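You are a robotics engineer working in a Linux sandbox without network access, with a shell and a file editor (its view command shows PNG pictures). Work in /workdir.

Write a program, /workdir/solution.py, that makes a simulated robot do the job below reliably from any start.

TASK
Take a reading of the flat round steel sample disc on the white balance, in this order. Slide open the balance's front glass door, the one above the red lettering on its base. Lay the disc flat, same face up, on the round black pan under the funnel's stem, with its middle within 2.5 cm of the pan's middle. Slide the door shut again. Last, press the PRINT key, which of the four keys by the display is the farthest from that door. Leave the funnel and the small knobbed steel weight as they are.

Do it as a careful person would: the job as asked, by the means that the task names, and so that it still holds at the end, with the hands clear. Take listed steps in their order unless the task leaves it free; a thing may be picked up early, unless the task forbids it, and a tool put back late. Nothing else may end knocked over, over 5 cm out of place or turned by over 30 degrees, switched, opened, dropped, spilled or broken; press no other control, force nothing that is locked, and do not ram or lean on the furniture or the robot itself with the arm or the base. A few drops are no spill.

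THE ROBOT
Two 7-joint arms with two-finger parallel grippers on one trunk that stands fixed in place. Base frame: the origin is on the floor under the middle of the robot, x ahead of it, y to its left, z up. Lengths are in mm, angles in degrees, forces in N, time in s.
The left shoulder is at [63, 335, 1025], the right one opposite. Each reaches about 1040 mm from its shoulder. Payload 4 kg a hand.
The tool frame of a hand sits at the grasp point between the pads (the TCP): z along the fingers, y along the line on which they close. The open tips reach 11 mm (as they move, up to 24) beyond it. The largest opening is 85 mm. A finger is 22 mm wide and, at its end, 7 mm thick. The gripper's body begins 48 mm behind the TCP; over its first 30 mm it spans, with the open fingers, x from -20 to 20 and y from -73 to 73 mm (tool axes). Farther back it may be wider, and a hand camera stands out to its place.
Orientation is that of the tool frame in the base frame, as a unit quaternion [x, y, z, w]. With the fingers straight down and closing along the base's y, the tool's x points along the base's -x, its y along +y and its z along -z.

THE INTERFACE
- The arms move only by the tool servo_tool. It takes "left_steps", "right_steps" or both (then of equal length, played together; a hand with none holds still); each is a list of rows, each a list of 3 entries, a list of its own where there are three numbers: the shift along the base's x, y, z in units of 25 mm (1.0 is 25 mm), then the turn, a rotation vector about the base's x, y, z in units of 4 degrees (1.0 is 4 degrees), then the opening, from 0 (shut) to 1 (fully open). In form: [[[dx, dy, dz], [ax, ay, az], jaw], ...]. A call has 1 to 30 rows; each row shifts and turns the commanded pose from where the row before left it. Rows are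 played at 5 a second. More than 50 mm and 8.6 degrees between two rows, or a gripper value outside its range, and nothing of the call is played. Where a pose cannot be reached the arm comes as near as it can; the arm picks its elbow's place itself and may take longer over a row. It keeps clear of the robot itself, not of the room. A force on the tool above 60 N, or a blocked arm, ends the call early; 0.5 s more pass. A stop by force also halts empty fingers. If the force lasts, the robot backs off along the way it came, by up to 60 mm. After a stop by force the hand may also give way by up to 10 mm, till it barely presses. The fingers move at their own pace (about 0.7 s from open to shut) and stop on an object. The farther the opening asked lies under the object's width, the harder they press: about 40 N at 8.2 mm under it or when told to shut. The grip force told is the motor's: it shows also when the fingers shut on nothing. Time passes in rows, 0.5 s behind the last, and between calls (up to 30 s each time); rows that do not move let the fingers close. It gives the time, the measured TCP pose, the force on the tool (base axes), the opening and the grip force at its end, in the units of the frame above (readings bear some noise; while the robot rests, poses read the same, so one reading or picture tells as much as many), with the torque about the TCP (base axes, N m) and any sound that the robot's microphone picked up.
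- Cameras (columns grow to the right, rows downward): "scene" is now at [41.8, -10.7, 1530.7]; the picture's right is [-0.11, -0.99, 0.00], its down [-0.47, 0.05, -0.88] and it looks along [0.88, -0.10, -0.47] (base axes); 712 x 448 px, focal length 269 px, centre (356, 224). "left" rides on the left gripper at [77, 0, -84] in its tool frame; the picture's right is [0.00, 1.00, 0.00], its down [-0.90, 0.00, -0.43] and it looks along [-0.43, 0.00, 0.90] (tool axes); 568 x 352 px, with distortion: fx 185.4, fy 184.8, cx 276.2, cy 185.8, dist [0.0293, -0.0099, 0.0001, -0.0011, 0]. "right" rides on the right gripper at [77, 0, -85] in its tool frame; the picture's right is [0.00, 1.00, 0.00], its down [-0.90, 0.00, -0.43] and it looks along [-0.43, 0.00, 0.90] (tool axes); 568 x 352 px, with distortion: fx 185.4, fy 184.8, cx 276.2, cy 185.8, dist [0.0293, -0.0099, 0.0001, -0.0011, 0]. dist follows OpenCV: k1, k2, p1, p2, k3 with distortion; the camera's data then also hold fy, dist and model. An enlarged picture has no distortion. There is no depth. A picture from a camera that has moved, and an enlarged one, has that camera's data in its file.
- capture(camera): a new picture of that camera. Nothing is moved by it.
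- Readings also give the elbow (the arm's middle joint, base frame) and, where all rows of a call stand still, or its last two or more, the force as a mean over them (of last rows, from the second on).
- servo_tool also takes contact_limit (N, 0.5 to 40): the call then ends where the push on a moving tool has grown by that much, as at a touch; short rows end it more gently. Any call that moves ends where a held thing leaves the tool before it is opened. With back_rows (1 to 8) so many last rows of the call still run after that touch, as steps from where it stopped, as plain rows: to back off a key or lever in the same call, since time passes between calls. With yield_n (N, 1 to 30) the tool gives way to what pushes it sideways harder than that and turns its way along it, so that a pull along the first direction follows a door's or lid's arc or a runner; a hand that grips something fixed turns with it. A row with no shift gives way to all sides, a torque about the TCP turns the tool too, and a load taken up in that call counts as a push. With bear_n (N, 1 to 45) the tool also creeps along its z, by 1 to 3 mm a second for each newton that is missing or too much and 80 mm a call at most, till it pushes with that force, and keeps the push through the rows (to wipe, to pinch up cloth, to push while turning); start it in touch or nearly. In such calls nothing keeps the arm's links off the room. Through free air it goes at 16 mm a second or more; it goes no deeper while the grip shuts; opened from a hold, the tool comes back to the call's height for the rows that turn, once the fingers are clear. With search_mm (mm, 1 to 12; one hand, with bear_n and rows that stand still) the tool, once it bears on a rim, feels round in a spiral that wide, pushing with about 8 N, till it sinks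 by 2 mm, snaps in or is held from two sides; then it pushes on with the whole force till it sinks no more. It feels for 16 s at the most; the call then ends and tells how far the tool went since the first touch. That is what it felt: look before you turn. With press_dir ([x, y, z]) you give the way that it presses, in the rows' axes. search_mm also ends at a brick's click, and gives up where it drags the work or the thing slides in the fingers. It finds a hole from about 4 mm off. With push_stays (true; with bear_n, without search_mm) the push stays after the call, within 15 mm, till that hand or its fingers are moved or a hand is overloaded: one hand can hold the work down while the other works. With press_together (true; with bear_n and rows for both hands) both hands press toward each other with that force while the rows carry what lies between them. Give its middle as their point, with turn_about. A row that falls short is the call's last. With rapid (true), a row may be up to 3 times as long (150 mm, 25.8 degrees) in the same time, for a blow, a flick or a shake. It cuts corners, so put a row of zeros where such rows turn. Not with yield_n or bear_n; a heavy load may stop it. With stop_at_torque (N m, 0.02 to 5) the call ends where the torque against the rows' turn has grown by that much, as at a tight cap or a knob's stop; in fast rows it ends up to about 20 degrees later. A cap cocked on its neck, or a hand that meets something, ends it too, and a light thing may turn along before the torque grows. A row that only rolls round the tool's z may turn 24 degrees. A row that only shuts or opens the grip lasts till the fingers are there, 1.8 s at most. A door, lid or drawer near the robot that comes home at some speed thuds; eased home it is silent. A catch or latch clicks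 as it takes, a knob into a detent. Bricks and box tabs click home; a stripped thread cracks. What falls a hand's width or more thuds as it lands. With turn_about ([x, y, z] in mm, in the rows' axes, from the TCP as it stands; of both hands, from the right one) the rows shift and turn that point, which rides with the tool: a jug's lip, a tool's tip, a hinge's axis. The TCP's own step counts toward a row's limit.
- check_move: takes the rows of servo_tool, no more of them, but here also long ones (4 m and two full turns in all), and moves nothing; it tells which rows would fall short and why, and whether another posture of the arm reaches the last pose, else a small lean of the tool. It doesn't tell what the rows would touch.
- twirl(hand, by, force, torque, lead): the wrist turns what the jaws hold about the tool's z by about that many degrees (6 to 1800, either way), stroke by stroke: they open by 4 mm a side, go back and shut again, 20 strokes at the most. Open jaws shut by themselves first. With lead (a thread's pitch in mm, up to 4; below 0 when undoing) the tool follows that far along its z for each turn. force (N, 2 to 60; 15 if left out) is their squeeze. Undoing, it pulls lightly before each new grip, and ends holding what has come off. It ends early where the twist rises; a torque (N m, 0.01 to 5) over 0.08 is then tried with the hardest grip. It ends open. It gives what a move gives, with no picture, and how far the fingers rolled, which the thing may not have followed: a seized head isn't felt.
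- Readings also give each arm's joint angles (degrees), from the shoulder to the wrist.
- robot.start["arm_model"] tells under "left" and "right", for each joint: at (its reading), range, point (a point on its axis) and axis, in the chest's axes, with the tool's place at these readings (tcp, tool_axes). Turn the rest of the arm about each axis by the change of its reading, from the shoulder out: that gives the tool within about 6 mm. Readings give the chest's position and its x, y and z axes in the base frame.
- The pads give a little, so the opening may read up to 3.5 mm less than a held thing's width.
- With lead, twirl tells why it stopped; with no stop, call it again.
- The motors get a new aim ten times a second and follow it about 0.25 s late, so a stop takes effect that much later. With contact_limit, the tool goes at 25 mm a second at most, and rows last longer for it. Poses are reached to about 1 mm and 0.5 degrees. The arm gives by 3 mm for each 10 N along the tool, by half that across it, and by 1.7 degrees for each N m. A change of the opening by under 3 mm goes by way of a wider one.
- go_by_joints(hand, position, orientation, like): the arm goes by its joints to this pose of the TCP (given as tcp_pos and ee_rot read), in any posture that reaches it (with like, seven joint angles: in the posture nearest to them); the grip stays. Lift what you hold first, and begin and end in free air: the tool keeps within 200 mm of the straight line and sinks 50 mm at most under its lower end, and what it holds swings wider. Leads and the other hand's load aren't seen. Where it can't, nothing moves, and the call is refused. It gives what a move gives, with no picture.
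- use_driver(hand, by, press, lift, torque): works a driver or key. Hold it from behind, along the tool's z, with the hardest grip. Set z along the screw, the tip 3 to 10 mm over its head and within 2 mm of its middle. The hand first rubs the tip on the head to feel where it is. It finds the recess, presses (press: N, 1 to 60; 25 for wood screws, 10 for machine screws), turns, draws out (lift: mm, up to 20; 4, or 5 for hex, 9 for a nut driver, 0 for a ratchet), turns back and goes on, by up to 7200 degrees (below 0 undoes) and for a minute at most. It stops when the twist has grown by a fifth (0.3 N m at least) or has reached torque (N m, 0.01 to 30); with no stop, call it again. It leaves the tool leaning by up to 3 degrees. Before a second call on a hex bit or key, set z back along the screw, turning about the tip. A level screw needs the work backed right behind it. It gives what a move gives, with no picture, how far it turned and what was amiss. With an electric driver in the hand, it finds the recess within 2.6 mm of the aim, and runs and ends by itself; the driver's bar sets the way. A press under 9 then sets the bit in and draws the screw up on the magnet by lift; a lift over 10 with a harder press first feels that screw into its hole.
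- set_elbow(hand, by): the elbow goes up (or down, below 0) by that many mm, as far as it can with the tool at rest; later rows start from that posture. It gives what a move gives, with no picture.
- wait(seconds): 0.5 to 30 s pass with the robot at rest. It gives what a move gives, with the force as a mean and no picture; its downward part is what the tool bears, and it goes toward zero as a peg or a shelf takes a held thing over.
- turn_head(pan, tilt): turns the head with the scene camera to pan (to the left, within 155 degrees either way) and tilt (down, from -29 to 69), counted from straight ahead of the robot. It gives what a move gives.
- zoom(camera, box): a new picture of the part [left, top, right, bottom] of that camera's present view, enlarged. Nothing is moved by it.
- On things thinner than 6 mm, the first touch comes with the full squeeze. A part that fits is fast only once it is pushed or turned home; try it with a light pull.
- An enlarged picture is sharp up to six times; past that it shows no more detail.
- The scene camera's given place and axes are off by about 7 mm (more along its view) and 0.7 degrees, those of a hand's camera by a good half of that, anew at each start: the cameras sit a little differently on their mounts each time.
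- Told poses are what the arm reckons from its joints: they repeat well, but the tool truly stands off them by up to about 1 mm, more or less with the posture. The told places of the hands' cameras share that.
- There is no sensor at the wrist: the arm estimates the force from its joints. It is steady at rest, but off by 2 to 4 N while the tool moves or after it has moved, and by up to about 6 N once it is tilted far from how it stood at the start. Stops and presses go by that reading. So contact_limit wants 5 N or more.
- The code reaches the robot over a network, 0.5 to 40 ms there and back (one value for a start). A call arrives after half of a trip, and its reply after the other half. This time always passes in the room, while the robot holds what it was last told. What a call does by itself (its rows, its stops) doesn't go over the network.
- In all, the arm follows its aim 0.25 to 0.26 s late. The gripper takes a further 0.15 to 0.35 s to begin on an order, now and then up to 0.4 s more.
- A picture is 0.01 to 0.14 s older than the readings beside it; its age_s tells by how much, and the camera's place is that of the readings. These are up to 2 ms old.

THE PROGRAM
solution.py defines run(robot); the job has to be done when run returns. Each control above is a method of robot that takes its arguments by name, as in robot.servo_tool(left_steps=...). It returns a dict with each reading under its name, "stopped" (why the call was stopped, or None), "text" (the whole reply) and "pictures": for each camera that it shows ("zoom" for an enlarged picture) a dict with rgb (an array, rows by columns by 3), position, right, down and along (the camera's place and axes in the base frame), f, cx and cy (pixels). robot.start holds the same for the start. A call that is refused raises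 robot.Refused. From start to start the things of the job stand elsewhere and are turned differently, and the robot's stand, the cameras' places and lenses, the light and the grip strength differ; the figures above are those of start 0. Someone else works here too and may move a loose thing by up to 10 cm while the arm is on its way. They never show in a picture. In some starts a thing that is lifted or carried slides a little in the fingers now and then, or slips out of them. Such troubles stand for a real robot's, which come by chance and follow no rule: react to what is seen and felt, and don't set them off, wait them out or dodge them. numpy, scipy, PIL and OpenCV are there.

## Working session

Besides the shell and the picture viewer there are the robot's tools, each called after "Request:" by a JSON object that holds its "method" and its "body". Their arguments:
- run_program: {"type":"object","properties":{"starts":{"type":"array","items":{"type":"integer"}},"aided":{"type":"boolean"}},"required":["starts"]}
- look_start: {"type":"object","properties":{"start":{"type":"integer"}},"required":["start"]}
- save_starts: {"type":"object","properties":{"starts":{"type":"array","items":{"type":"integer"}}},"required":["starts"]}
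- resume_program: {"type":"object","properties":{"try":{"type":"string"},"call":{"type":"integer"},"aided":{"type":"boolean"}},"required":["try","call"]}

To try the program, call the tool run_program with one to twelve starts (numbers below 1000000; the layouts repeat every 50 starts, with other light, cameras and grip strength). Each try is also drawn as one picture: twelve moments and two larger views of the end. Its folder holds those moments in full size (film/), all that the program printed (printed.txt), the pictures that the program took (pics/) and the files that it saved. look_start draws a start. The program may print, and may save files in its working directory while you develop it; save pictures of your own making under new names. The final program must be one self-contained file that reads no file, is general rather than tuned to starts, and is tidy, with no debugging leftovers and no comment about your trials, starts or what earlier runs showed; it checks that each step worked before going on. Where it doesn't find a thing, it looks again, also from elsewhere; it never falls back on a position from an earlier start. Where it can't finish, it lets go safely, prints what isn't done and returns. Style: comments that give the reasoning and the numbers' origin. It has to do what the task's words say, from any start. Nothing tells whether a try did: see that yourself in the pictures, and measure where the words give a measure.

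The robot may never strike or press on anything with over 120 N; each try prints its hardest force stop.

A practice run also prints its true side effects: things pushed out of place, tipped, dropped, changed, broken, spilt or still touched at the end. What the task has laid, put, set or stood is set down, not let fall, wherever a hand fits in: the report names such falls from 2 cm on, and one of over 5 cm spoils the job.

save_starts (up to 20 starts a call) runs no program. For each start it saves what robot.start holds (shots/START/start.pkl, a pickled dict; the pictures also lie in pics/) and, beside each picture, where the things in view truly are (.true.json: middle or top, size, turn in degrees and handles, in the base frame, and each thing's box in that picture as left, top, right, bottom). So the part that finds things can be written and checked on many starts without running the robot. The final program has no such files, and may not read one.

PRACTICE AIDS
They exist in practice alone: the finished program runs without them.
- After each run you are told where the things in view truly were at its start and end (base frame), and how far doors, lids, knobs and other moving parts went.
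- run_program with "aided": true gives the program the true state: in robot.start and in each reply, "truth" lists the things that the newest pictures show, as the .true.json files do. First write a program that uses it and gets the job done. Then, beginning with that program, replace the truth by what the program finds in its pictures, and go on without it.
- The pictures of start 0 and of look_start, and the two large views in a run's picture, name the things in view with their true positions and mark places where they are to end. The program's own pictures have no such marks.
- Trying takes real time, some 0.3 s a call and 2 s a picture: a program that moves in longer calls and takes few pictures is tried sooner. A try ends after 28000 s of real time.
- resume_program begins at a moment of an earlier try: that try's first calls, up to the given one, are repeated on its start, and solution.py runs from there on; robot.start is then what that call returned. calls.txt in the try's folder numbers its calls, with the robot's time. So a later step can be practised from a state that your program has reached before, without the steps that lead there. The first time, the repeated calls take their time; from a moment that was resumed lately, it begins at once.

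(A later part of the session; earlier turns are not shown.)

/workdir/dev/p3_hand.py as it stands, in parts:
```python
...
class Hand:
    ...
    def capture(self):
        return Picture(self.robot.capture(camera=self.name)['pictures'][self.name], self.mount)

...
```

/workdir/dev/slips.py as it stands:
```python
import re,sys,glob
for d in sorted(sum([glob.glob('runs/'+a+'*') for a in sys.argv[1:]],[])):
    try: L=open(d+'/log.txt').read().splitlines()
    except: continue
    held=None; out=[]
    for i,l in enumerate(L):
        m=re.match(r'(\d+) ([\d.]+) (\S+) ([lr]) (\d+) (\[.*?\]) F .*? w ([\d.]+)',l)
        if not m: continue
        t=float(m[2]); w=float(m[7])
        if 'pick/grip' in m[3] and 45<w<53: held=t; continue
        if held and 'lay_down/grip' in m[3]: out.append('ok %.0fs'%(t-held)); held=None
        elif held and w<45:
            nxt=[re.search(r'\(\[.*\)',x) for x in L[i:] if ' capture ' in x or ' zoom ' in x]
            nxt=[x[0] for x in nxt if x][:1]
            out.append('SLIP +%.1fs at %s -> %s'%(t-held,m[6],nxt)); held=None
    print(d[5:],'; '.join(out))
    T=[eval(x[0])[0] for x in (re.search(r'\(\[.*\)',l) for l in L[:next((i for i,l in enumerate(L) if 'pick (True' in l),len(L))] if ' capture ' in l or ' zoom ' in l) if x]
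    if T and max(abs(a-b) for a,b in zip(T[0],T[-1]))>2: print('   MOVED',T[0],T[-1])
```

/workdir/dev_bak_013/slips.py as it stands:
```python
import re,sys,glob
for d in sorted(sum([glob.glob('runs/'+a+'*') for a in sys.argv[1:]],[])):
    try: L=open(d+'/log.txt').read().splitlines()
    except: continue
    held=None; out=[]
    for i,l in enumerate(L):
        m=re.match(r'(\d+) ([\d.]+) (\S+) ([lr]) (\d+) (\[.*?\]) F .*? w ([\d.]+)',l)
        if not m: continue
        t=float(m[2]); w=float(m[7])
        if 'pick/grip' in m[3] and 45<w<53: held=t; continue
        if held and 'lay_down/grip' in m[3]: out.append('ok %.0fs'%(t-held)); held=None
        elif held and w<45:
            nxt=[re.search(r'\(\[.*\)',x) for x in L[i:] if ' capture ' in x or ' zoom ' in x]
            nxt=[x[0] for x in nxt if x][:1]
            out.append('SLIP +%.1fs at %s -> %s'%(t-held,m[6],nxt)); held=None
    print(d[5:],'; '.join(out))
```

Request:
{"method": "run_program", "body": {"starts": [121,122,127,128,130,131,132,134,137,140,141,145], "aided": true}}

```text
start 121: the program ran to its end; ended at 136 s after 89 calls; force stops 0; side effects: none; picture: runs/017_start121/film.png
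truly, at the start (base frame, mm): balance front door middle [492.0, 20.0, 1099.0], slid to 0.0 (shut 0.0, open 160.0); steel sample disc middle [232.0, -182.0, 914.0], turned -39.0 degrees; middle of the weighing pan top [575.0, 16.0, 1006.0], turned -90.0 degrees; balance print key middle [647.0, -155.0, 959.0], slid to -0.0 (shut 0.0, open 2.0); balance power key middle [527.0, -155.0, 959.0], slid to -0.0 (shut 0.0, open 2.0); steel check weight middle [295.0, -300.0, 930.0], turned -90.0 degrees; weighing pan middle [587.0, 29.0, 998.0], slid to 0.0 (shut 0.0, open 3.0); analytical balance middle [587.0, -8.0, 1072.0], turned -90.0 degrees; balance tare key middle [567.0, -155.0, 959.0], slid to -0.0 (shut 0.0, open 2.0); balance far door middle [684.0, 17.0, 1089.0], slid to 0.0 (shut 0.0, open 160.0); balance data plug middle [542.0, 174.0, 941.0], turned -90.0 degrees; balance calibrate key middle [607.0, -155.0, 959.0], slid to -0.0 (shut 0.0, open 2.0); analytical balance cord middle [428.0, 252.0, 919.0]; analytical balance plug middle [445.0, 320.0, 922.0], turned -90.0 degrees; grey data lead middle [546.0, 306.0, 920.0]
truly, at the end (base frame, mm): balance front door middle [492.0, 20.0, 1099.0], slid to 0.0 (shut 0.0, open 160.0); steel sample disc middle [577.0, 16.0, 1010.0], turned 23.0 degrees; middle of the weighing pan top [575.0, 16.0, 1006.0], turned -90.0 degrees; balance print key middle [647.0, -155.0, 959.0], slid to -0.0 (shut 0.0, open 2.0); balance power key middle [527.0, -155.0, 959.0], slid to -0.0 (shut 0.0, open 2.0); balance tare key middle [567.0, -155.0, 959.0], slid to -0.0 (shut 0.0, open 2.0); balance calibrate key middle [607.0, -155.0, 959.0], slid to -0.0 (shut 0.0, open 2.0); steel check weight middle [295.0, -300.0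, 930.0], turned -90.0 degrees; analytical balance middle [587.0, -8.0, 1072.0], turned -90.0 degrees; weighing pan middle [587.0, 29.0, 998.0], slid to 0.2 (shut 0.0, open 3.0); control pendant middle [485.0, 562.0, 1020.0], turned -74.0 degrees; control pendant plug middle [225.0, 500.0, 922.0], turned -90.0 degrees; control pendant cord middle [247.0, 482.0, 919.0]; balance far door middle [684.0, 17.0, 1089.0], slid to 0.0 (shut 0.0, open 160.0); glass vial middle [760.0, -278.0, 942.0], turned -90.0 degrees; glass vial middle [760.0, -306.0, 942.0], turned -53.0 degrees
truly, parts that move: balance front door slides from 0 (shut) to 160 (open) mm: 0 at the start, 0 to 160 on the way, 0 at the end; balance print key slides from 0 (shut) to 2 (open) mm: -0 at the start, -0 to 1.5 on the way, -0 at the end; balance power key slides from 0 (shut) to 2 (open) mm: -0 at the start, -0 to -0 on the way, -0 at the end; weighing pan slides from 0 (shut) to 3 (open) mm: 0 at the start, 0 to 0.4 on the way, 0.2 at the end; balance tare key slides from 0 (shut) to 2 (open) mm: -0 at the start, -0 to -0 on the way, -0 at the end; balance far door slides from 0 (shut) to 160 (open) mm: 0 at the start, 0 to 0 on the way, 0 at the end; balance calibrate key slides from 0 (shut) to 2 (open) mm: -0 at the start, -0 to -0 on the way, -0 at the end
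Done.

start 122: the program ran to its end; ended at 176 s after 130 calls; force stops 0; side effects: none; picture: runs/017_start122/film.png
truly, at the start (base frame, mm): balance front door middle [592.0, 120.0, 1099.0], slid to 0.0 (shut 0.0, open 160.0); steel sample disc middle [490.0, -84.0, 914.0], turned 45.0 degrees; middle of the weighing pan top [675.0, 116.0, 1006.0], turned -90.0 degrees; balance print key middle [747.0, -55.0, 959.0], slid to -0.0 (shut 0.0, open 2.0); steel check weight middle [430.0, -44.0, 930.0], turned -90.0 degrees; analytical balance cord middle [528.0, 352.0, 919.0]; balance power key middle [627.0, -55.0, 959.0], slid to -0.0 (shut 0.0, open 2.0); red stop button middle [487.0, 555.0, 1117.0], slid to 0.0 (shut 0.0, open 5.0); balance data plug middle [642.0, 274.0, 941.0], turned -90.0 degrees; weighing pan middle [687.0, 129.0, 998.0], slid to 0.0 (shut 0.0, open 3.0); analytical balance plug middle [545.0, 420.0, 922.0], turned -90.0 degrees; analytical balance middle [687.0, 92.0, 1072.0], turned -90.0 degrees; balance tare key middle [667.0, -55.0, 959.0], slid to -0.0 (shut 0.0, open 2.0)
truly, at the end (base frame, mm): balance front door middle [592.0, 120.0, 1099.0], slid to 0.0 (shut 0.0, open 160.0); steel sample disc middle [677.0, 115.0, 1010.0], turned 46.0 degrees; middle of the weighing pan top [675.0, 116.0, 1006.0], turned -90.0 degrees; balance print key middle [747.0, -55.0, 959.0], slid to -0.0 (shut 0.0, open 2.0); balance power key middle [627.0, -55.0, 959.0], slid to -0.0 (shut 0.0, open 2.0); balance tare key middle [667.0, -55.0, 959.0], slid to -0.0 (shut 0.0, open 2.0); balance calibrate key middle [707.0, -55.0, 959.0], slid to -0.0 (shut 0.0, open 2.0); steel check weight middle [430.0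, -44.0, 930.0], turned -90.0 degrees; red stop button middle [487.0, 555.0, 1117.0], slid to 0.0 (shut 0.0, open 5.0); sample number dial middle [445.0, 647.0, 1050.0], turned to 0.0 degrees (shut 0.0, open 180.0); analytical balance middle [687.0, 92.0, 1072.0], turned -90.0 degrees; weighing pan middle [687.0, 129.0, 998.0], slid to 0.2 (shut 0.0, open 3.0); control pendant plug middle [325.0, 600.0, 922.0], turned -90.0 degrees; control pendant cord middle [347.0, 582.0, 919.0]; balance far door middle [784.0, 116.0, 1089.0], slid to 0.0 (shut 0.0, open 160.0); glass vial middle [860.0, -178.0, 942.0], turned -90.0 degrees
truly, parts that move: balance front door slides from 0 (shut) to 160 (open) mm: 0 at the start, 0 to 160 on the way, 0 at the end; balance print key slides from 0 (shut) to 2 (open) mm: -0 at the start, -0 to 1.5 on the way, -0 at the end; balance power key slides from 0 (shut) to 2 (open) mm: -0 at the start, -0 to -0 on the way, -0 at the end; red stop button slides from 0 (shut) to 5 (open) mm: 0 at the start, 0 to 0 on the way, 0 at the end; weighing pan slides from 0 (shut) to 3 (open) mm: 0 at the start, 0 to 0.4 on the way, 0.2 at the end; balance tare key slides from 0 (shut) to 2 (open) mm: -0 at the start, -0 to -0 on the way, -0 at the end; sample number dial turns from 0 (shut) to 180 (open) degrees: 0 at the start, 0 to 0 on the way, 0 at the end; balance calibrate key slides from 0 (shut) to 2 (open) mm: -0 at the start, -0 to -0 on the way, -0 at the end
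Done.

start 127: the program ran to its end; ended at 137 s after 93 calls; force stops 0; side effects: none; picture: runs/017_start127/film.png
truly, at the start (base frame, mm): balance front door middle [692.0, 120.0, 1099.0], slid to 0.0 (shut 0.0, open 160.0); steel sample disc middle [572.0, -141.0, 914.0], turned 102.0 degrees; middle of the weighing pan top [775.0, 116.0, 1006.0], turned -90.0 degrees; steel check weight middle [448.0, -200.0, 930.0], turned -90.0 degrees
truly, at the end (base frame, mm): balance front door middle [692.0, 120.0, 1099.0], slid to 0.0 (shut 0.0, open 160.0); steel sample disc middle [777.0, 114.0, 1010.0], turned 148.0 degrees; middle of the weighing pan top [775.0, 116.0, 1006.0], turned -90.0 degrees; balance print key middle [847.0, -55.0, 959.0], slid to -0.0 (shut 0.0, open 2.0); balance power key middle [727.0, -55.0, 959.0], slid to -0.0 (shut 0.0, open 2.0); balance tare key middle [767.0, -55.0, 959.0], slid to -0.0 (shut 0.0, open 2.0); balance calibrate key middle [807.0, -55.0, 959.0], slid to -0.0 (shut 0.0, open 2.0); analytical balance middle [787.0, 92.0, 1072.0], turned -90.0 degrees; steel check weight middle [448.0, -200.0, 930.0], turned -90.0 degrees; weighing pan middle [787.0, 129.0, 998.0], slid to 0.2 (shut 0.0, open 3.0); red stop button middle [587.0, 555.0, 1117.0], slid to 0.0 (shut 0.0, open 5.0); sample number dial middle [545.0, 647.0, 1050.0], turned to 0.0 degrees (shut 0.0, open 180.0); control pendant plug middle [425.0, 600.0, 922.0], turned -90.0 degrees; balance far door middle [884.0, 116.0, 1089.0], slid to 0.0 (shut 0.0, open 160.0); control pendant cord middle [447.0, 582.0, 919.0]; glass vial middle [960.0, -178.0, 942.0], turned -90.0 degrees
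truly, parts that move: balance front door slides from 0 (shut) to 160 (open) mm: 0 at the start, 0 to 160 on the way, 0 at the end; sample number dial turns from 0 (shut) to 180 (open) degrees: 0 at the start, 0 to 0 on the way, 0 at the end; red stop button slides from 0 (shut) to 5 (open) mm: 0 at the start, 0 to 0 on the way, 0 at the end; balance power key slides from 0 (shut) to 2 (open) mm: -0 at the start, -0 to -0 on the way, -0 at the end; balance print key slides from 0 (shut) to 2 (open) mm: -0 at the start, -0 to -0 on the way, -0 at the end; balance tare key slides from 0 (shut) to 2 (open) mm: -0 at the start, -0 to -0 on the way, -0 at the end; balance calibrate key slides from 0 (shut) to 2 (open) mm: -0 at the start, -0 to -0 on the way, -0 at the end; weighing pan slides from 0 (shut) to 3 (open) mm: 0 at the start, 0 to 0.2 on the way, 0.2 at the end
Done.

start 128: the program ran to its end; ended at 166 s after 117 calls; force stops 0; side effects: none; picture: runs/017_start128/film.png
truly, at the start (base frame, mm): balance front door middle [592.0, 120.0, 1099.0], slid to 0.0 (shut 0.0, open 160.0); steel sample disc middle [285.0, -148.0, 914.0], turned 106.0 degrees; middle of the weighing pan top [675.0, 116.0, 1006.0], turned -90.0 degrees; balance print key middle [747.0, -55.0, 959.0], slid to -0.0 (shut 0.0, open 2.0); steel check weight middle [430.0, -102.0, 930.0], turned -90.0 degrees; analytical balance cord middle [528.0, 352.0, 919.0]; balance power key middle [627.0, -55.0, 959.0], slid to -0.0 (shut 0.0, open 2.0); weighing pan middle [687.0, 129.0, 998.0], slid to 0.0 (shut 0.0, open 3.0); red stop button middle [487.0, 555.0, 1117.0], slid to 0.0 (shut 0.0, open 5.0); balance data plug middle [642.0, 274.0, 941.0],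 turned -90.0 degrees; analytical balance middle [687.0, 92.0, 1072.0], turned -90.0 degrees; balance tare key middle [667.0, -55.0, 959.0], slid to -0.0 (shut 0.0, open 2.0); analytical balance plug middle [545.0, 420.0, 922.0], turned -90.0 degrees
truly, at the end (base frame, mm): balance front door middle [592.0, 120.0, 1099.0], slid to 0.0 (shut 0.0, open 160.0); steel sample disc middle [677.0, 116.0, 1010.0], turned 155.0 degrees; middle of the weighing pan top [675.0, 116.0, 1006.0], turned -90.0 degrees; balance print key middle [747.0, -55.0, 959.0], slid to -0.0 (shut 0.0, open 2.0); balance power key middle [627.0, -55.0, 959.0], slid to -0.0 (shut 0.0, open 2.0); balance tare key middle [667.0, -55.0, 959.0], slid to -0.0 (shut 0.0, open 2.0); steel check weight middle [430.0, -102.0, 930.0], turned -90.0 degrees; balance calibrate key middle [707.0, -55.0, 959.0], slid to -0.0 (shut 0.0, open 2.0); red stop button middle [487.0, 555.0, 1117.0], slid to 0.0 (shut 0.0, open 5.0); sample number dial middle [445.0, 647.0, 1050.0], turned to 0.0 degrees (shut 0.0, open 180.0); analytical balance middle [687.0, 92.0, 1072.0], turned -90.0 degrees; weighing pan middle [687.0, 129.0, 998.0], slid to 0.2 (shut 0.0, open 3.0); control pendant plug middle [325.0, 600.0, 922.0], turned -90.0 degrees; control pendant cord middle [347.0, 582.0, 919.0]; balance far door middle [784.0, 116.0, 1089.0], slid to 0.0 (shut 0.0, open 160.0); glass vial middle [860.0, -178.0, 942.0], turned -90.0 degrees
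truly, parts that move: balance front door slides from 0 (shut) to 160 (open) mm: 0 at the start, 0 to 160 on the way, 0 at the end; balance print key slides from 0 (shut) to 2 (open) mm: -0 at the start, -0 to 1.5 on the way, -0 at the end; balance power key slides from 0 (shut) to 2 (open) mm: -0 at the start, -0 to -0 on the way, -0 at the end; weighing pan slides from 0 (shut) to 3 (open) mm: 0 at the start, 0 to 0.4 on the way, 0.2 at the end; red stop button slides from 0 (shut) to 5 (open) mm: 0 at the start, 0 to 0 on the way, 0 at the end; balance tare key slides from 0 (shut) to 2 (open) mm: -0 at the start, -0 to -0 on the way, -0 at the end; sample number dial turns from 0 (shut) to 180 (open) degrees: 0 at the start, 0 to 0 on the way, 0 at the end; balance calibrate key slides from 0 (shut) to 2 (open) mm: -0 at the start, -0 to -0 on the way, -0 at the end
Done.

start 130: the program ran to its end; ended at 141 s after 97 calls; force stops 0; side effects: none; picture: runs/017_start130/film.png
truly, at the start (base frame, mm): balance front door middle [492.0, 120.0, 1099.0], slid to 0.0 (shut 0.0, open 160.0); steel sample disc middle [409.0, -65.0, 914.0], turned -135.0 degrees; balance print key middle [647.0, -55.0, 959.0], slid to -0.0 (shut 0.0, open 2.0); balance power key middle [527.0, -55.0, 959.0], slid to -0.0 (shut 0.0, open 2.0); weighing pan middle [587.0, 129.0, 998.0], slid to 0.0 (shut 0.0, open 3.0); analytical balance middle [587.0, 92.0, 1072.0], turned -90.0 degrees; balance tare key middle [567.0, -55.0, 959.0], slid to -0.0 (shut 0.0, open 2.0); balance data plug middle [542.0, 274.0, 941.0], turned -90.0 degrees; analytical balance cord middle [428.0, 352.0, 919.0]; steel check weight middle [330.0, -367.0, 930.0], turned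 -90.0 degrees; balance far door middle [684.0, 117.0, 1089.0], slid to 0.0 (shut 0.0, open 160.0); balance calibrate key middle [607.0, -55.0, 959.0], slid to -0.0 (shut 0.0, open 2.0); analytical balance plug middle [445.0, 420.0, 922.0], turned -90.0 degrees; grey data lead middle [546.0, 406.0, 920.0]
truly, at the end (base frame, mm): balance front door middle [492.0, 120.0, 1099.0], slid to 0.0 (shut 0.0, open 160.0); steel sample disc middle [577.0, 114.0, 1010.0], turned -89.0 degrees; balance power key middle [527.0, -55.0, 959.0], slid to -0.0 (shut 0.0, open 2.0); analytical balance middle [587.0, 92.0, 1072.0], turned -90.0 degrees; weighing pan middle [587.0, 129.0, 998.0], slid to 0.2 (shut 0.0, open 3.0); acrylic cabinet door middle [558.0, -682.0, 1163.0], turned to 0.0 degrees (shut 0.0, open 100.0); steel check weight middle [330.0, -367.0, 930.0], turned -90.0 degrees; balance far door middle [684.0, 117.0, 1089.0], slid to 0.0 (shut 0.0, open 160.0); glass vial middle [760.0, -178.0, 942.0], turned -90.0 degrees; glass vial middle [760.0, -206.0, 942.0], turned -53.0 degrees; glass vial middle [759.0, -235.0, 942.0], turned -16.0 degrees; glass vial middle [793.0, -178.0, 942.0], turned 21.0 degrees; glass vial middle [792.0, -207.0, 942.0], turned 58.0 degrees; glass vial middle [792.0, -235.0, 942.0], turned 95.0 degrees; glass vial middle [825.0, -179.0, 942.0], turned 132.0 degrees; balance data plug middle [542.0, 274.0, 941.0], turned -90.0 degrees
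truly, parts that move: balance front door slides from 0 (shut) to 160 (open) mm: 0 at the start, 0 to 160 on the way, 0 at the end; balance print key slides from 0 (shut) to 2 (open) mm: -0 at the start, -0 to -0 on the way, -0 at the end; balance power key slides from 0 (shut) to 2 (open) mm: -0 at the start, -0 to -0 on the way, -0 at the end; weighing pan slides from 0 (shut) to 3 (open) mm: 0 at the start, 0 to 0.6 on the way, 0.2 at the end; balance tare key slides from 0 (shut) to 2 (open) mm: -0 at the start, -0 to -0 on the way, -0 at the end; balance far door slides from 0 (shut) to 160 (open) mm: 0 at the start, 0 to 0 on the way, 0 at the end; balance calibrate key slides from 0 (shut) to 2 (open) mm: -0 at the start, -0 to -0 on the way, -0 at the end; acrylic cabinet door turns from 0 (shut) to 100 (open) degrees: 0 at the start, 0 to 0 on the way, 0 at the end
Done.

start 131: the program ran to its end; ended at 138 s after 94 calls; force stops 0; side effects: none; picture: runs/017_start131/film.png
truly, at the start (base frame, mm): balance front door middle [542.0, 170.0, 1099.0], slid to 0.0 (shut 0.0, open 160.0); steel sample disc middle [410.0, 112.0, 914.0], turned 129.0 degrees; middle of the weighing pan top [625.0, 166.0, 1006.0], turned -90.0 degrees; balance print key middle [697.0, -5.0, 959.0], slid to -0.0 (shut 0.0, open 2.0); steel check weight middle [311.0, -150.0, 930.0], turned -90.0 degrees; balance power key middle [577.0, -5.0, 959.0], slid to -0.0 (shut 0.0, open 2.0); balance tare key middle [617.0, -5.0, 959.0], slid to -0.0 (shut 0.0, open 2.0); weighing pan middle [637.0, 179.0, 998.0], slid to 0.0 (shut 0.0, open 3.0); analytical balance middle [637.0, 142.0, 1072.0], turned -90.0 degrees; balance calibrate key middle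 [657.0, -5.0, 959.0], slid to -0.0 (shut 0.0, open 2.0); analytical balance cord middle [478.0, 402.0, 919.0]; balance data plug middle [592.0, 324.0, 941.0], turned -90.0 degrees; balance far door middle [734.0, 167.0, 1089.0], slid to 0.0 (shut 0.0, open 160.0); analytical balance plug middle [495.0, 470.0, 922.0], turned -90.0 degrees; red stop button middle [437.0, 605.0, 1117.0], slid to 0.0 (shut 0.0, open 5.0)
truly, at the end (base frame, mm): balance front door middle [542.0, 170.0, 1099.0], slid to 0.0 (shut 0.0, open 160.0); steel sample disc middle [627.0, 164.0, 1010.0], turned 144.0 degrees; middle of the weighing pan top [625.0, 166.0, 1006.0], turned -90.0 degrees; balance calibrate key middle [657.0, -5.0, 959.0], slid to -0.0 (shut 0.0, open 2.0); steel check weight middle [311.0, -150.0, 930.0], turned -90.0 degrees; analytical balance middle [637.0, 142.0, 1072.0], turned -90.0 degrees; weighing pan middle [637.0, 179.0, 998.0], slid to 0.2 (shut 0.0, open 3.0); acrylic cabinet door middle [608.0, -632.0, 1163.0], turned to 0.0 degrees (shut 0.0, open 100.0); balance far door middle [734.0, 167.0, 1089.0], slid to 0.0 (shut 0.0, open 160.0); balance data plug middle [592.0, 324.0, 941.0], turned -90.0 degrees; black vial rack middle [891.0, -157.0, 923.0], turned -91.0 degrees; glass vial middle [908.0, -129.0, 942.0], turned -117.0 degrees; glass vial middle [907.0, -158.0, 942.0], turned -80.0 degrees; glass vial middle [907.0, -186.0, 942.0], turned -43.0 degrees
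truly, parts that move: balance front door slides from 0 (shut) to 160 (open) mm: 0 at the start, 0 to 160 on the way, 0 at the end; balance print key slides from 0 (shut) to 2 (open) mm: -0 at the start, -0 to -0 on the way, -0 at the end; balance power key slides from 0 (shut) to 2 (open) mm: -0 at the start, -0 to -0 on the way, -0 at the end; balance tare key slides from 0 (shut) to 2 (open) mm: -0 at the start, -0 to -0 on the way, -0 at the end; weighing pan slides from 0 (shut) to 3 (open) mm: 0 at the start, 0 to 0.4 on the way, 0.2 at the end; balance calibrate key slides from 0 (shut) to 2 (open) mm: -0 at the start, -0 to -0 on the way, -0 at the end; balance far door slides from 0 (shut) to 160 (open) mm: 0 at the start, 0 to 0 on the way, 0 at the end; red stop button slides from 0 (shut) to 5 (open) mm: 0 at the start, 0 to 0 on the way, 0 at the end
Done.

start 132: the program ran to its end; ended at 125 s after 85 calls; force stops 0; side effects: none; picture: runs/017_start132/film.png
truly, at the start (base frame, mm): balance front door middle [592.0, 120.0, 1099.0], slid to 0.0 (shut 0.0, open 160.0); steel sample disc middle [456.0, 16.0, 914.0], turned -164.0 degrees; middle of the weighing pan top [675.0, 116.0, 1006.0], turned -90.0 degrees; balance print key middle [747.0, -55.0, 959.0], slid to -0.0 (shut 0.0, open 2.0); steel check weight middle [430.0, -77.0, 930.0], turned -90.0 degrees; balance power key middle [627.0, -55.0, 959.0], slid to -0.0 (shut 0.0, open 2.0); analytical balance cord middle [528.0, 352.0, 919.0]; weighing pan middle [687.0, 129.0, 998.0], slid to 0.0 (shut 0.0, open 3.0); balance tare key middle [667.0, -55.0, 959.0], slid to -0.0 (shut 0.0, open 2.0); analytical balance middle [687.0, 92.0, 1072.0], turned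 -90.0 degrees; balance data plug middle [642.0, 274.0, 941.0], turned -90.0 degrees; analytical balance plug middle [545.0, 420.0, 922.0], turned -90.0 degrees; balance calibrate key middle [707.0, -55.0, 959.0], slid to -0.0 (shut 0.0, open 2.0); red stop button middle [487.0, 555.0, 1117.0], slid to 0.0 (shut 0.0, open 5.0)
truly, at the end (base frame, mm): balance front door middle [592.0, 120.0, 1099.0], slid to 0.0 (shut 0.0, open 160.0); steel sample disc middle [677.0, 114.0, 1010.0], turned -134.0 degrees; middle of the weighing pan top [675.0, 116.0, 1006.0], turned -90.0 degrees; balance print key middle [747.0, -55.0, 959.0], slid to -0.0 (shut 0.0, open 2.0); balance power key middle [627.0, -55.0, 959.0], slid to -0.0 (shut 0.0, open 2.0); balance tare key middle [667.0, -55.0, 959.0], slid to -0.0 (shut 0.0, open 2.0); steel check weight middle [430.0, -77.0, 930.0], turned -90.0 degrees; balance calibrate key middle [707.0, -55.0, 959.0], slid to -0.0 (shut 0.0, open 2.0); red stop button middle [487.0, 555.0, 1117.0], slid to 0.0 (shut 0.0, open 5.0); sample number dial middle [444.0, 647.0, 1050.0], turned to 0.0 degrees (shut 0.0, open 180.0); analytical balance middle [687.0, 92.0, 1072.0], turned -90.0 degrees; weighing pan middle [687.0, 129.0, 998.0], slid to 0.2 (shut 0.0, open 3.0); control pendant plug middle [325.0, 600.0, 922.0], turned -90.0 degrees; control pendant cord middle [347.0, 582.0, 919.0]; balance far door middle [784.0, 117.0, 1089.0], slid to 0.0 (shut 0.0, open 160.0); glass vial middle [860.0, -177.0, 942.0], turned -90.0 degrees
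truly, parts that move: balance front door slides from 0 (shut) to 160 (open) mm: 0 at the start, 0 to 160 on the way, 0 at the end; balance print key slides from 0 (shut) to 2 (open) mm: -0 at the start, -0 to 1.5 on the way, -0 at the end; balance power key slides from 0 (shut) to 2 (open) mm: -0 at the start, -0 to -0 on the way, -0 at the end; weighing pan slides from 0 (shut) to 3 (open) mm: 0 at the start, 0 to 0.4 on the way, 0.2 at the end; balance tare key slides from 0 (shut) to 2 (open) mm: -0 at the start, -0 to -0 on the way, -0 at the end; balance calibrate key slides from 0 (shut) to 2 (open) mm: -0 at the start, -0 to -0 on the way, -0 at the end; red stop button slides from 0 (shut) to 5 (open) mm: 0 at the start, 0 to 0 on the way, 0 at the end; sample number dial turns from 0 (shut) to 180 (open) degrees: 0 at the start, 0 to 0 on the way, 0 at the end
Done.

start 134: the program ran to its end; ended at 137 s after 92 calls; force stops 0; side effects: none; picture: runs/017_start134/film.png
truly, at the start (base frame, mm): balance front door middle [742.0, 70.0, 1099.0], slid to 0.0 (shut 0.0, open 160.0); steel sample disc middle [434.0, -142.0, 914.0], turned -173.0 degrees; middle of the weighing pan top [825.0, 66.0, 1006.0], turned -90.0 degrees; balance print key middle [897.0, -105.0, 959.0], slid to -0.0 (shut 0.0, open 2.0); steel check weight middle [580.0, -366.0, 930.0], turned -90.0 degrees
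truly, at the end (base frame, mm): balance front door middle [742.0, 70.0, 1099.0], slid to 0.0 (shut 0.0, open 160.0); steel sample disc middle [827.0, 65.0, 1010.0], turned -113.0 degrees; middle of the weighing pan top [825.0, 66.0, 1006.0], turned -90.0 degrees; balance print key middle [897.0, -105.0, 959.0], slid to -0.0 (shut 0.0, open 2.0); balance power key middle [777.0, -105.0, 959.0], slid to -0.0 (shut 0.0, open 2.0); balance tare key middle [817.0, -105.0, 959.0], slid to -0.0 (shut 0.0, open 2.0); balance calibrate key middle [857.0, -105.0, 959.0], slid to -0.0 (shut 0.0, open 2.0); analytical balance middle [837.0, 42.0, 1072.0], turned -90.0 degrees; weighing pan middle [837.0, 79.0, 998.0], slid to 0.2 (shut 0.0, open 3.0); steel check weight middle [580.0, -366.0, 930.0], turned -90.0 degrees; balance far door middle [934.0, 66.0, 1089.0], slid to 0.0 (shut 0.0, open 160.0); control pendant plug middle [475.0, 550.0, 922.0], turned -90.0 degrees; sample number dial middle [595.0, 597.0, 1050.0], turned to 0.0 degrees (shut 0.0, open 180.0); glass vial middle [1010.0, -228.0, 942.0], turned -90.0 degrees; glass vial middle [1010.0, -256.0, 942.0], turned -53.0 degrees; control pendant cord middle [497.0, 532.0, 919.0]
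truly, parts that move: balance front door slides from 0 (shut) to 160 (open) mm: 0 at the start, 0 to 160 on the way, 0 at the end; balance print key slides from 0 (shut) to 2 (open) mm: -0 at the start, -0 to 1.5 on the way, -0 at the end; sample number dial turns from 0 (shut) to 180 (open) degrees: 0 at the start, 0 to 0 on the way, 0 at the end; balance power key slides from 0 (shut) to 2 (open) mm: -0 at the start, -0 to -0 on the way, -0 at the end; balance tare key slides from 0 (shut) to 2 (open) mm: -0 at the start, -0 to -0 on the way, -0 at the end; balance calibrate key slides from 0 (shut) to 2 (open) mm: -0 at the start, -0 to -0 on the way, -0 at the end; weighing pan slides from 0 (shut) to 3 (open) mm: 0 at the start, 0 to 0.5 on the way, 0.2 at the end; balance far door slides from 0 (shut) to 160 (open) mm: 0 at the start, 0 to 0 on the way, 0 at the end
Done.

start 137: the program ran to its end; ended at 140 s after 95 calls; force stops 0; side effects: none; picture: runs/017_start137/film.png
truly, at the start (base frame, mm): balance front door middle [492.0, 120.0, 1099.0], slid to 0.0 (shut 0.0, open 160.0); steel sample disc middle [342.0, -22.0, 914.0], turned -57.0 degrees; middle of the weighing pan top [575.0, 116.0, 1006.0], turned -90.0 degrees; balance print key middle [647.0, -55.0, 959.0], slid to -0.0 (shut 0.0, open 2.0); balance power key middle [527.0, -55.0, 959.0], slid to -0.0 (shut 0.0, open 2.0); balance tare key middle [567.0, -55.0, 959.0], slid to -0.0 (shut 0.0, open 2.0); weighing pan middle [587.0, 129.0, 998.0], slid to 0.0 (shut 0.0, open 3.0); steel check weight middle [330.0, -281.0, 930.0], turned -90.0 degrees; analytical balance middle [587.0, 92.0, 1072.0], turned -90.0 degrees; analytical balance cord middle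 [428.0, 352.0, 919.0]; balance calibrate key middle [607.0, -55.0, 959.0], slid to -0.0 (shut 0.0, open 2.0); balance data plug middle [542.0, 274.0, 941.0], turned -90.0 degrees; balance far door middle [684.0, 117.0, 1089.0], slid to 0.0 (shut 0.0, open 160.0); analytical balance plug middle [445.0, 420.0, 922.0], turned -90.0 degrees; grey data lead middle [545.0, 407.0, 920.0]
truly, at the end (base frame, mm): balance front door middle [492.0, 120.0, 1099.0], slid to 0.0 (shut 0.0, open 160.0); steel sample disc middle [577.0, 115.0, 1010.0], turned -11.0 degrees; middle of the weighing pan top [575.0, 116.0, 1006.0], turned -90.0 degrees; balance print key middle [647.0, -55.0, 959.0], slid to -0.0 (shut 0.0, open 2.0); balance power key middle [527.0, -55.0, 959.0], slid to -0.0 (shut 0.0, open 2.0); balance tare key middle [567.0, -55.0, 959.0], slid to -0.0 (shut 0.0, open 2.0); balance calibrate key middle [607.0, -55.0, 959.0], slid to -0.0 (shut 0.0, open 2.0); steel check weight middle [330.0, -281.0, 930.0], turned -90.0 degrees; analytical balance middle [587.0, 92.0, 1072.0], turned -90.0 degrees; weighing pan middle [587.0, 129.0, 998.0], slid to 0.2 (shut 0.0, open 3.0); acrylic cabinet door middle [558.0, -682.0, 1163.0], turned to 0.0 degrees (shut 0.0, open 100.0); balance far door middle [684.0, 117.0, 1089.0], slid to 0.0 (shut 0.0, open 160.0); glass vial middle [760.0, -177.0, 942.0], turned -90.0 degrees; glass vial middle [760.0, -206.0, 942.0], turned -53.0 degrees; glass vial middle [759.0, -234.0, 942.0], turned -16.0 degrees; glass vial middle [793.0, -178.0, 942.0], turned 21.0 degrees
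truly, parts that move: balance front door slides from 0 (shut) to 160 (open) mm: 0 at the start, 0 to 160 on the way, 0 at the end; balance print key slides from 0 (shut) to 2 (open) mm: -0 at the start, -0 to 1.4 on the way, -0 at the end; balance power key slides from 0 (shut) to 2 (open) mm: -0 at the start, -0 to -0 on the way, -0 at the end; balance tare key slides from 0 (shut) to 2 (open) mm: -0 at the start, -0 to -0 on the way, -0 at the end; weighing pan slides from 0 (shut) to 3 (open) mm: 0 at the start, 0 to 0.4 on the way, 0.2 at the end; balance calibrate key slides from 0 (shut) to 2 (open) mm: -0 at the start, -0 to -0 on the way, -0 at the end; balance far door slides from 0 (shut) to 160 (open) mm: 0 at the start, 0 to 0 on the way, 0 at the end; acrylic cabinet door turns from 0 (shut) to 100 (open) degrees: 0 at the start, 0 to 0 on the way, 0 at the end
Done.

start 140: the program ran to its end; ended at 181 s after 133 calls; force stops 0; side effects: none; picture: runs/017_start140/film.png
truly, at the start (base frame, mm): balance front door middle [542.0, 70.0, 1099.0], slid to 0.0 (shut 0.0, open 160.0); steel sample disc middle [441.0, -128.0, 914.0], turned 121.0 degrees; middle of the weighing pan top [625.0, 66.0, 1006.0], turned -90.0 degrees; balance print key middle [697.0, -105.0, 959.0], slid to -0.0 (shut 0.0, open 2.0); steel check weight middle [380.0, -91.0, 930.0], turned -90.0 degrees; balance power key middle [577.0, -105.0, 959.0], slid to -0.0 (shut 0.0, open 2.0); analytical balance cord middle [478.0, 302.0, 919.0]; weighing pan middle [637.0, 79.0, 998.0], slid to 0.0 (shut 0.0, open 3.0); balance data plug middle [592.0, 224.0, 941.0], turned -90.0 degrees; analytical balance middle [637.0, 42.0, 1072.0], turned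 -90.0 degrees; balance tare key middle [617.0, -105.0, 959.0], slid to -0.0 (shut 0.0, open 2.0); analytical balance plug middle [495.0, 370.0, 922.0], turned -90.0 degrees; red stop button middle [437.0, 505.0, 1117.0], slid to 0.0 (shut 0.0, open 5.0); balance calibrate key middle [657.0, -105.0, 959.0], slid to -0.0 (shut 0.0, open 2.0); balance far door middle [734.0, 67.0, 1089.0], slid to 0.0 (shut 0.0, open 160.0); grey data lead middle [596.0, 356.0, 920.0]
truly, at the end (base frame, mm): balance front door middle [542.0, 70.0, 1099.0], slid to 0.0 (shut 0.0, open 160.0); steel sample disc middle [627.0, 65.0, 1010.0], turned 164.0 degrees; middle of the weighing pan top [625.0, 66.0, 1006.0], turned -90.0 degrees; balance print key middle [697.0, -105.0, 959.0], slid to -0.0 (shut 0.0, open 2.0); balance power key middle [577.0, -105.0, 959.0], slid to -0.0 (shut 0.0, open 2.0); balance tare key middle [617.0, -105.0, 959.0], slid to -0.0 (shut 0.0, open 2.0); red stop button middle [437.0, 505.0, 1117.0], slid to 0.0 (shut 0.0, open 5.0); sample number dial middle [395.0, 597.0, 1050.0], turned to 0.0 degrees (shut 0.0, open 180.0); balance calibrate key middle [657.0, -105.0, 959.0], slid to -0.0 (shut 0.0, open 2.0); steel check weight middle [380.0, -91.0, 930.0], turned -90.0 degrees; analytical balance middle [637.0, 42.0, 1072.0], turned -90.0 degrees; weighing pan middle [637.0, 79.0, 998.0], slid to 0.2 (shut 0.0, open 3.0); control pendant plug middle [275.0, 550.0, 922.0], turned -90.0 degrees; control pendant cord middle [297.0, 532.0, 919.0]; balance far door middle [734.0, 67.0, 1089.0], slid to 0.0 (shut 0.0, open 160.0); control pendant middle [535.0, 612.0, 1020.0], turned -74.0 degrees
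truly, parts that move: balance front door slides from 0 (shut) to 160 (open) mm: 0 at the start, 0 to 160 on the way, 0 at the end; balance print key slides from 0 (shut) to 2 (open) mm: -0 at the start, -0 to 1.5 on the way, -0 at the end; balance power key slides from 0 (shut) to 2 (open) mm: -0 at the start, -0 to -0 on the way, -0 at the end; weighing pan slides from 0 (shut) to 3 (open) mm: 0 at the start, 0 to 0.4 on the way, 0.2 at the end; balance tare key slides from 0 (shut) to 2 (open) mm: -0 at the start, -0 to -0 on the way, -0 at the end; red stop button slides from 0 (shut) to 5 (open) mm: 0 at the start, 0 to 0 on the way, 0 at the end; balance calibrate key slides from 0 (shut) to 2 (open) mm: -0 at the start, -0 to -0 on the way, -0 at the end; balance far door slides from 0 (shut) to 160 (open) mm: 0 at the start, 0 to 0 on the way, 0 at the end
The disc slipped out of the fingers.
Done.

start 141: the program ran to its end; ended at 125 s after 86 calls; force stops 0; side effects: none; picture: runs/017_start141/film.png
truly, at the start (base frame, mm): balance front door middle [692.0, 20.0, 1099.0], slid to 0.0 (shut 0.0, open 160.0); steel sample disc middle [498.0, 26.0, 914.0], turned 137.0 degrees; middle of the weighing pan top [775.0, 16.0, 1006.0], turned -90.0 degrees; steel check weight middle [402.0, -300.0, 930.0], turned -90.0 degrees; red stop button middle [587.0, 455.0, 1117.0], slid to 0.0 (shut 0.0, open 5.0); analytical balance cord middle [628.0, 252.0, 919.0]; analytical balance plug middle [645.0, 320.0, 922.0], turned -90.0 degrees
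truly, at the end (base frame, mm): balance front door middle [692.0, 20.0, 1099.0], slid to 0.0 (shut 0.0, open 160.0); steel sample disc middle [777.0, 16.0, 1010.0], turned 154.0 degrees; middle of the weighing pan top [775.0, 16.0, 1006.0], turned -90.0 degrees; balance print key middle [847.0, -155.0, 959.0], slid to -0.0 (shut 0.0, open 2.0); balance power key middle [727.0, -155.0, 959.0], slid to -0.0 (shut 0.0, open 2.0); balance tare key middle [767.0, -155.0, 959.0], slid to -0.0 (shut 0.0, open 2.0); balance calibrate key middle [807.0, -155.0, 959.0], slid to -0.0 (shut 0.0, open 2.0); analytical balance middle [787.0, -8.0, 1072.0], turned -90.0 degrees; weighing pan middle [787.0, 29.0, 998.0], slid to 0.2 (shut 0.0, open 3.0); sample number dial middle [545.0, 547.0, 1050.0], turned to 0.0 degrees (shut 0.0, open 180.0); steel check weight middle [402.0, -300.0, 930.0], turned -90.0 degrees; control pendant plug middle [425.0, 500.0, 922.0], turned -90.0 degrees; balance far door middle [884.0, 16.0, 1089.0], slid to 0.0 (shut 0.0, open 160.0); red stop button middle [587.0, 455.0, 1117.0], slid to 0.0 (shut 0.0, open 5.0); control pendant cord middle [447.0, 482.0, 919.0]; glass vial middle [960.0, -278.0, 942.0], turned -90.0 degrees
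truly, parts that move: balance front door slides from 0 (shut) to 160 (open) mm: 0 at the start, 0 to 160 on the way, 0 at the end; red stop button slides from 0 (shut) to 5 (open) mm: 0 at the start, 0 to 0 on the way, 0 at the end; sample number dial turns from 0 (shut) to 180 (open) degrees: 0 at the start, 0 to 0 on the way, 0 at the end; balance power key slides from 0 (shut) to 2 (open) mm: -0 at the start, -0 to -0 on the way, -0 at the end; balance print key slides from 0 (shut) to 2 (open) mm: -0 at the start, -0 to -0 on the way, -0 at the end; balance tare key slides from 0 (shut) to 2 (open) mm: -0 at the start, -0 to -0 on the way, -0 at the end; balance calibrate key slides from 0 (shut) to 2 (open) mm: -0 at the start, -0 to -0 on the way, -0 at the end; weighing pan slides from 0 (shut) to 3 (open) mm: 0 at the start, 0 to 0.4 on the way, 0.2 at the end
Done.

start 145: the program ran to its end; ended at 132 s after 88 calls; force stops 0; side effects: none; picture: runs/017_start145/film.png
truly, at the start (base frame, mm): balance front door middle [592.0, 120.0, 1099.0], slid to 0.0 (shut 0.0, open 160.0); steel sample disc middle [339.0, -169.0, 914.0], turned -100.0 degrees; middle of the weighing pan top [675.0, 116.0, 1006.0], turned -90.0 degrees; balance print key middle [747.0, -55.0, 959.0], slid to -0.0 (shut 0.0, open 2.0); balance power key middle [627.0, -55.0, 959.0], slid to -0.0 (shut 0.0, open 2.0); steel check weight middle [430.0, -345.0, 930.0], turned -90.0 degrees; balance tare key middle [667.0, -55.0, 959.0], slid to -0.0 (shut 0.0, open 2.0); analytical balance cord middle [528.0, 352.0, 919.0]; weighing pan middle [687.0, 129.0, 998.0], slid to 0.0 (shut 0.0, open 3.0); analytical balance middle [687.0, 92.0, 1072.0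], turned -90.0 degrees; balance calibrate key middle [707.0, -55.0, 959.0], slid to -0.0 (shut 0.0, open 2.0); balance data plug middle [642.0, 274.0, 941.0], turned -90.0 degrees; red stop button middle [487.0, 555.0, 1117.0], slid to 0.0 (shut 0.0, open 5.0); analytical balance plug middle [545.0, 420.0, 922.0], turned -90.0 degrees
truly, at the end (base frame, mm): balance front door middle [592.0, 120.0, 1099.0], slid to 0.0 (shut 0.0, open 160.0); steel sample disc middle [677.0, 115.0, 1010.0], turned -45.0 degrees; middle of the weighing pan top [675.0, 116.0, 1006.0], turned -90.0 degrees; balance print key middle [747.0, -55.0, 959.0], slid to -0.0 (shut 0.0, open 2.0); balance power key middle [627.0, -55.0, 959.0], slid to -0.0 (shut 0.0, open 2.0); balance tare key middle [667.0, -55.0, 959.0], slid to -0.0 (shut 0.0, open 2.0); balance calibrate key middle [707.0, -55.0, 959.0], slid to -0.0 (shut 0.0, open 2.0); red stop button middle [487.0, 555.0, 1117.0], slid to 0.0 (shut 0.0, open 5.0); sample number dial middle [445.0, 647.0, 1050.0], turned to 0.0 degrees (shut 0.0, open 180.0); analytical balance middle [687.0, 92.0, 1072.0], turned -90.0 degrees; weighing pan middle [687.0, 129.0, 998.0], slid to 0.2 (shut 0.0, open 3.0); control pendant plug middle [325.0, 600.0, 922.0], turned -90.0 degrees; control pendant cord middle [347.0, 582.0, 919.0]; steel check weight middle [430.0, -345.0, 930.0], turned -90.0 degrees; balance far door middle [784.0, 116.0, 1089.0], slid to 0.0 (shut 0.0, open 160.0); glass vial middle [860.0, -178.0, 942.0], turned -90.0 degrees
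truly, parts that move: balance front door slides from 0 (shut) to 160 (open) mm: 0 at the start, 0 to 160 on the way, 0 at the end; balance print key slides from 0 (shut) to 2 (open) mm: -0 at the start, -0 to 1.5 on the way, -0 at the end; balance power key slides from 0 (shut) to 2 (open) mm: -0 at the start, -0 to -0 on the way, -0 at the end; balance tare key slides from 0 (shut) to 2 (open) mm: -0 at the start, -0 to -0 on the way, -0 at the end; weighing pan slides from 0 (shut) to 3 (open) mm: 0 at the start, 0 to 0.3 on the way, 0.2 at the end; balance calibrate key slides from 0 (shut) to 2 (open) mm: -0 at the start, -0 to -0 on the way, -0 at the end; red stop button slides from 0 (shut) to 5 (open) mm: 0 at the start, 0 to 0 on the way, 0 at the end; sample number dial turns from 0 (shut) to 180 (open) degrees: 0 at the start, 0 to 0 on the way, 0 at the end
The disc slipped out of the fingers.
Done.
```

```bash
cd /workdir; for s in 127 130 131 141 121 137; do echo == $s; grep press_print runs/017_start$s/log.txt | grep -v travel | tail -5 | cut -c1-220; done; python dev/slips.py 017 016
```

```text
== 127
89 130.0 _run_code/press_print/move r 10 [53.1, -204.9, 118.8] F [-0.6, 0.4, 3.2] w 0.0 J [4, 50, -35, 54, 41, 41, -45]  
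90 131.4 _run_code/press_print/move r 4 [53.1, -194.3, 82.1] F [-1.1, 0.3, 2.2] w 0.0 J [5, 51, -32, 57, 43, 36, -49]  
91 133.5 _run_module_as_main/_run_code/press_print r 8 [53.1, -192.1, 73.4] F [-2.1, -1.3, 4.8] w 0.0 J [6, 52, -31, 58, 43, 35, -50] click 
92 134.6 _run_code/press_print/move r 3 [53.2, -205.5, 118.7] F [-2.8, 0.1, 1.1] w 0.0 J [4, 50, -34, 54, 40, 41, -45]  
93 137.3 _run_code/press_print/move r 10 [-137.0, -231.0, 149.3] F [-1.3, 1.7, 1.6] w 0.0 J [-2, 23, -34, 95, 41, 27, -62]  
== 130
93 134.3 _run_code/press_print/move l 10 [53.0, -204.8, 117.5] F [-2.1, 1.0, -0.8] w 0.0 J [41, 47, -22, 55, 59, 74, -64]  
94 135.7 _run_code/press_print/move l 4 [52.4, -193.9, 81.9] F [-0.8, 1.0, -0.1] w 0.0 J [40, 47, -22, 62, 62, 70, -69]  
95 137.8 _run_module_as_main/_run_code/press_print l 8 [52.9, -191.4, 73.1] F [0.5, 0.3, 2.0] w 0.0 J [40, 47, -22, 63, 62, 69, -70] click 
96 138.9 _run_code/press_print/move l 3 [52.2, -205.3, 118.2] F [1.5, 1.1, -1.9] w 0.0 J [41, 47, -22, 55, 60, 74, -64]  
97 141.4 _run_code/press_print/move l 10 [-137.0, -230.2, 148.6] F [1.7, 0.4, -1.0] w 0.0 J [55, 35, -24, 72, 57, 84, -81]  
== 131
90 130.5 _run_code/press_print/move l 10 [53.0, -204.8, 118.6] F [2.8, -3.7, 3.0] w 0.0 J [37, 45, -15, 57, 54, 67, -58]  
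91 131.8 _run_code/press_print/move l 4 [52.1, -193.6, 82.1] F [2.6, -3.7, 0.6] w 0.0 J [36, 45, -14, 63, 56, 62, -63]  
92 133.9 _run_module_as_main/_run_code/press_print l 8 [52.3, -191.6, 74.5] F [0.9, -3.7, 4.3] w 0.0 J [36, 46, -13, 65, 56, 60, -64] click 
93 135.0 _run_code/press_print/move l 3 [52.6, -205.0, 118.6] F [2.2, -2.8, 0.2] w 0.0 J [37, 45, -14, 57, 53, 67, -57]  
94 137.6 _run_code/press_print/move l 10 [-137.3, -229.9, 149.3] F [2.0, -2.3, 1.7] w 0.0 J [51, 31, -16, 78, 53, 74, -76]  
== 141
82 118.2 _run_code/press_print/move r 10 [52.6, -206.0, 118.4] F [1.9, 1.2, 0.7] w 0.0 J [-4, 45, -29, 61, 26, 35, -30]  
83 119.5 _run_code/press_print/move r 4 [52.3, -195.0, 81.9] F [-0.3, 0.7, 0.5] w 0.0 J [-2, 47, -27, 65, 27, 29, -33]  
84 121.6 _run_module_as_main/_run_code/press_print r 8 [52.9, -192.3, 73.4] F [0.4, -0.7, 2.8] w 0.0 J [-2, 47, -27, 65, 30, 28, -35] click 
85 122.7 _run_code/press_print/move r 3 [52.5, -205.5, 118.6] F [0.0, 0.5, -0.4] w 0.0 J [-5, 45, -30, 61, 27, 35, -31]  
86 125.2 _run_code/press_print/move r 10 [-137.3, -230.3, 148.6] F [0.3, 1.7, 0.3] w 0.0 J [-18, 19, -36, 100, 22, 21, -35]  
== 121
85 128.6 _run_code/press_print/move r 10 [58.1, -204.9, 119.7] F [-0.8, 0.4, 0.2] w 0.0 J [145, -36, 109, 94, 48, 43, -53]  
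86 129.9 _run_code/press_print/move r 4 [58.2, -194.3, 83.6] F [-0.4, 1.1, -1.1] w 0.0 J [148, -37, 114, 98, 52, 37, -58]  
87 132.0 _run_module_as_main/_run_code/press_print r 8 [58.0, -191.9, 74.0] F [0.3, 0.0, 0.5] w 0.0 J [149, -37, 116, 99, 54, 35, -60] click 
88 133.1 _run_code/press_print/move r 3 [58.0, -205.2, 119.8] F [0.2, 0.7, -1.6] w 0.0 J [145, -36, 109, 94, 48, 43, -53]  
89 135.7 _run_code/press_print/move r 10 [-132.6, -231.0, 150.4] F [-0.6, 1.3, -1.2] w 0.0 J [96, -23, 61, 120, 37, 40, -58]  
== 137
91 132.7 _run_code/press_print/move l 10 [52.7, -203.8, 118.5] F [-3.7, 2.0, -1.8] w 0.0 J [41, 47, -22, 55, 60, 74, -64]  
92 134.0 _run_code/press_print/move l 4 [52.3, -193.3, 82.4] F [-6.1, 3.0, -1.6] w 0.0 J [40, 47, -22, 62, 62, 70, -70]  
93 136.1 _run_module_as_main/_run_code/press_print l 8 [52.3, -190.5, 73.2] F [-5.5, 2.6, -1.7] w 0.0 J [40, 47, -22, 64, 63, 69, -71] click 
94 137.2 _run_code/press_print/move l 3 [52.0, -203.9, 119.0] F [-4.0, 2.0, -3.7] w 0.0 J [41, 47, -22, 56, 60, 74, -65]  
95 139.7 _run_code/press_print/move l 10 [-137.4, -228.8, 149.4] F [-5.3, 0.7, -0.8] w 0.0 J [55, 35, -25, 72, 57, 84, -82]  
016_start103 ok 11s
016_start104 SLIP +4.0s at [-208.2, -27.3, 32.9] -> ['([427.0, -20.0, 914.0], 0)']; ok 10s
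016_start108 ok 9s; ok 10s
016_start109 ok 16s; ok 9s
016_start111 ok 10s; ok 10s
016_start112 ok 16s
016_start113 ok 13s
016_start114 ok 10s; ok 10s
016_start115 ok 13s
016_start119 ok 13s
016_start120 ok 12s
016_start129 ok 10s
017_start121 ok 12s
017_start122 ok 10s; ok 12s
   MOVED [490.0, -84.0, 914.0] [518.0, -165.0, 914.0]
017_start127 ok 13s
017_start128 ok 12s; ok 10s
017_start130 ok 13s
017_start131 ok 10s
017_start132 ok 10s
017_start134 ok 13s
017_start137 ok 10s
017_start140 ok 11s; SLIP +4.1s at [-169.7, -14.9, 69.8] -> ['([472.0, 64.0, 914.0], 0)']; ok 9s
017_start141 ok 10s
017_start145 SLIP +10.1s at [-45.8, -17.0, 125.5] -> ['([645.0, 109.0, 1010.0], 0)']
```

```bash
cd /workdir; sed -n 88,94p runs/017_start127/calls.txt | cut -c1-160; cat > solution.py <<'EOF'
def run(robot):
    def show(tag, rep):
        for t in rep.get('truth') or []:
            if 'key' in t['name']: print(tag, {k: v for k, v in t.items() if k not in ('box', 'boxes', 'size')})
    show('start', robot.start)
    for pan, tilt in ((-5, 35), (10, 45), (-25, 25)):
        robot.turn_head(pan=pan, tilt=tilt)
        show('scene', robot.capture(camera='scene'))
    show('right', robot.capture(camera='right'))
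    show('left', robot.capture(camera='left'))
EOF
```

```text
88 127.5 s servo_tool
89 130.0 s servo_tool
90 131.4 s servo_tool
91 133.5 s servo_tool
92 134.6 s servo_tool
93 137.3 s servo_tool
```

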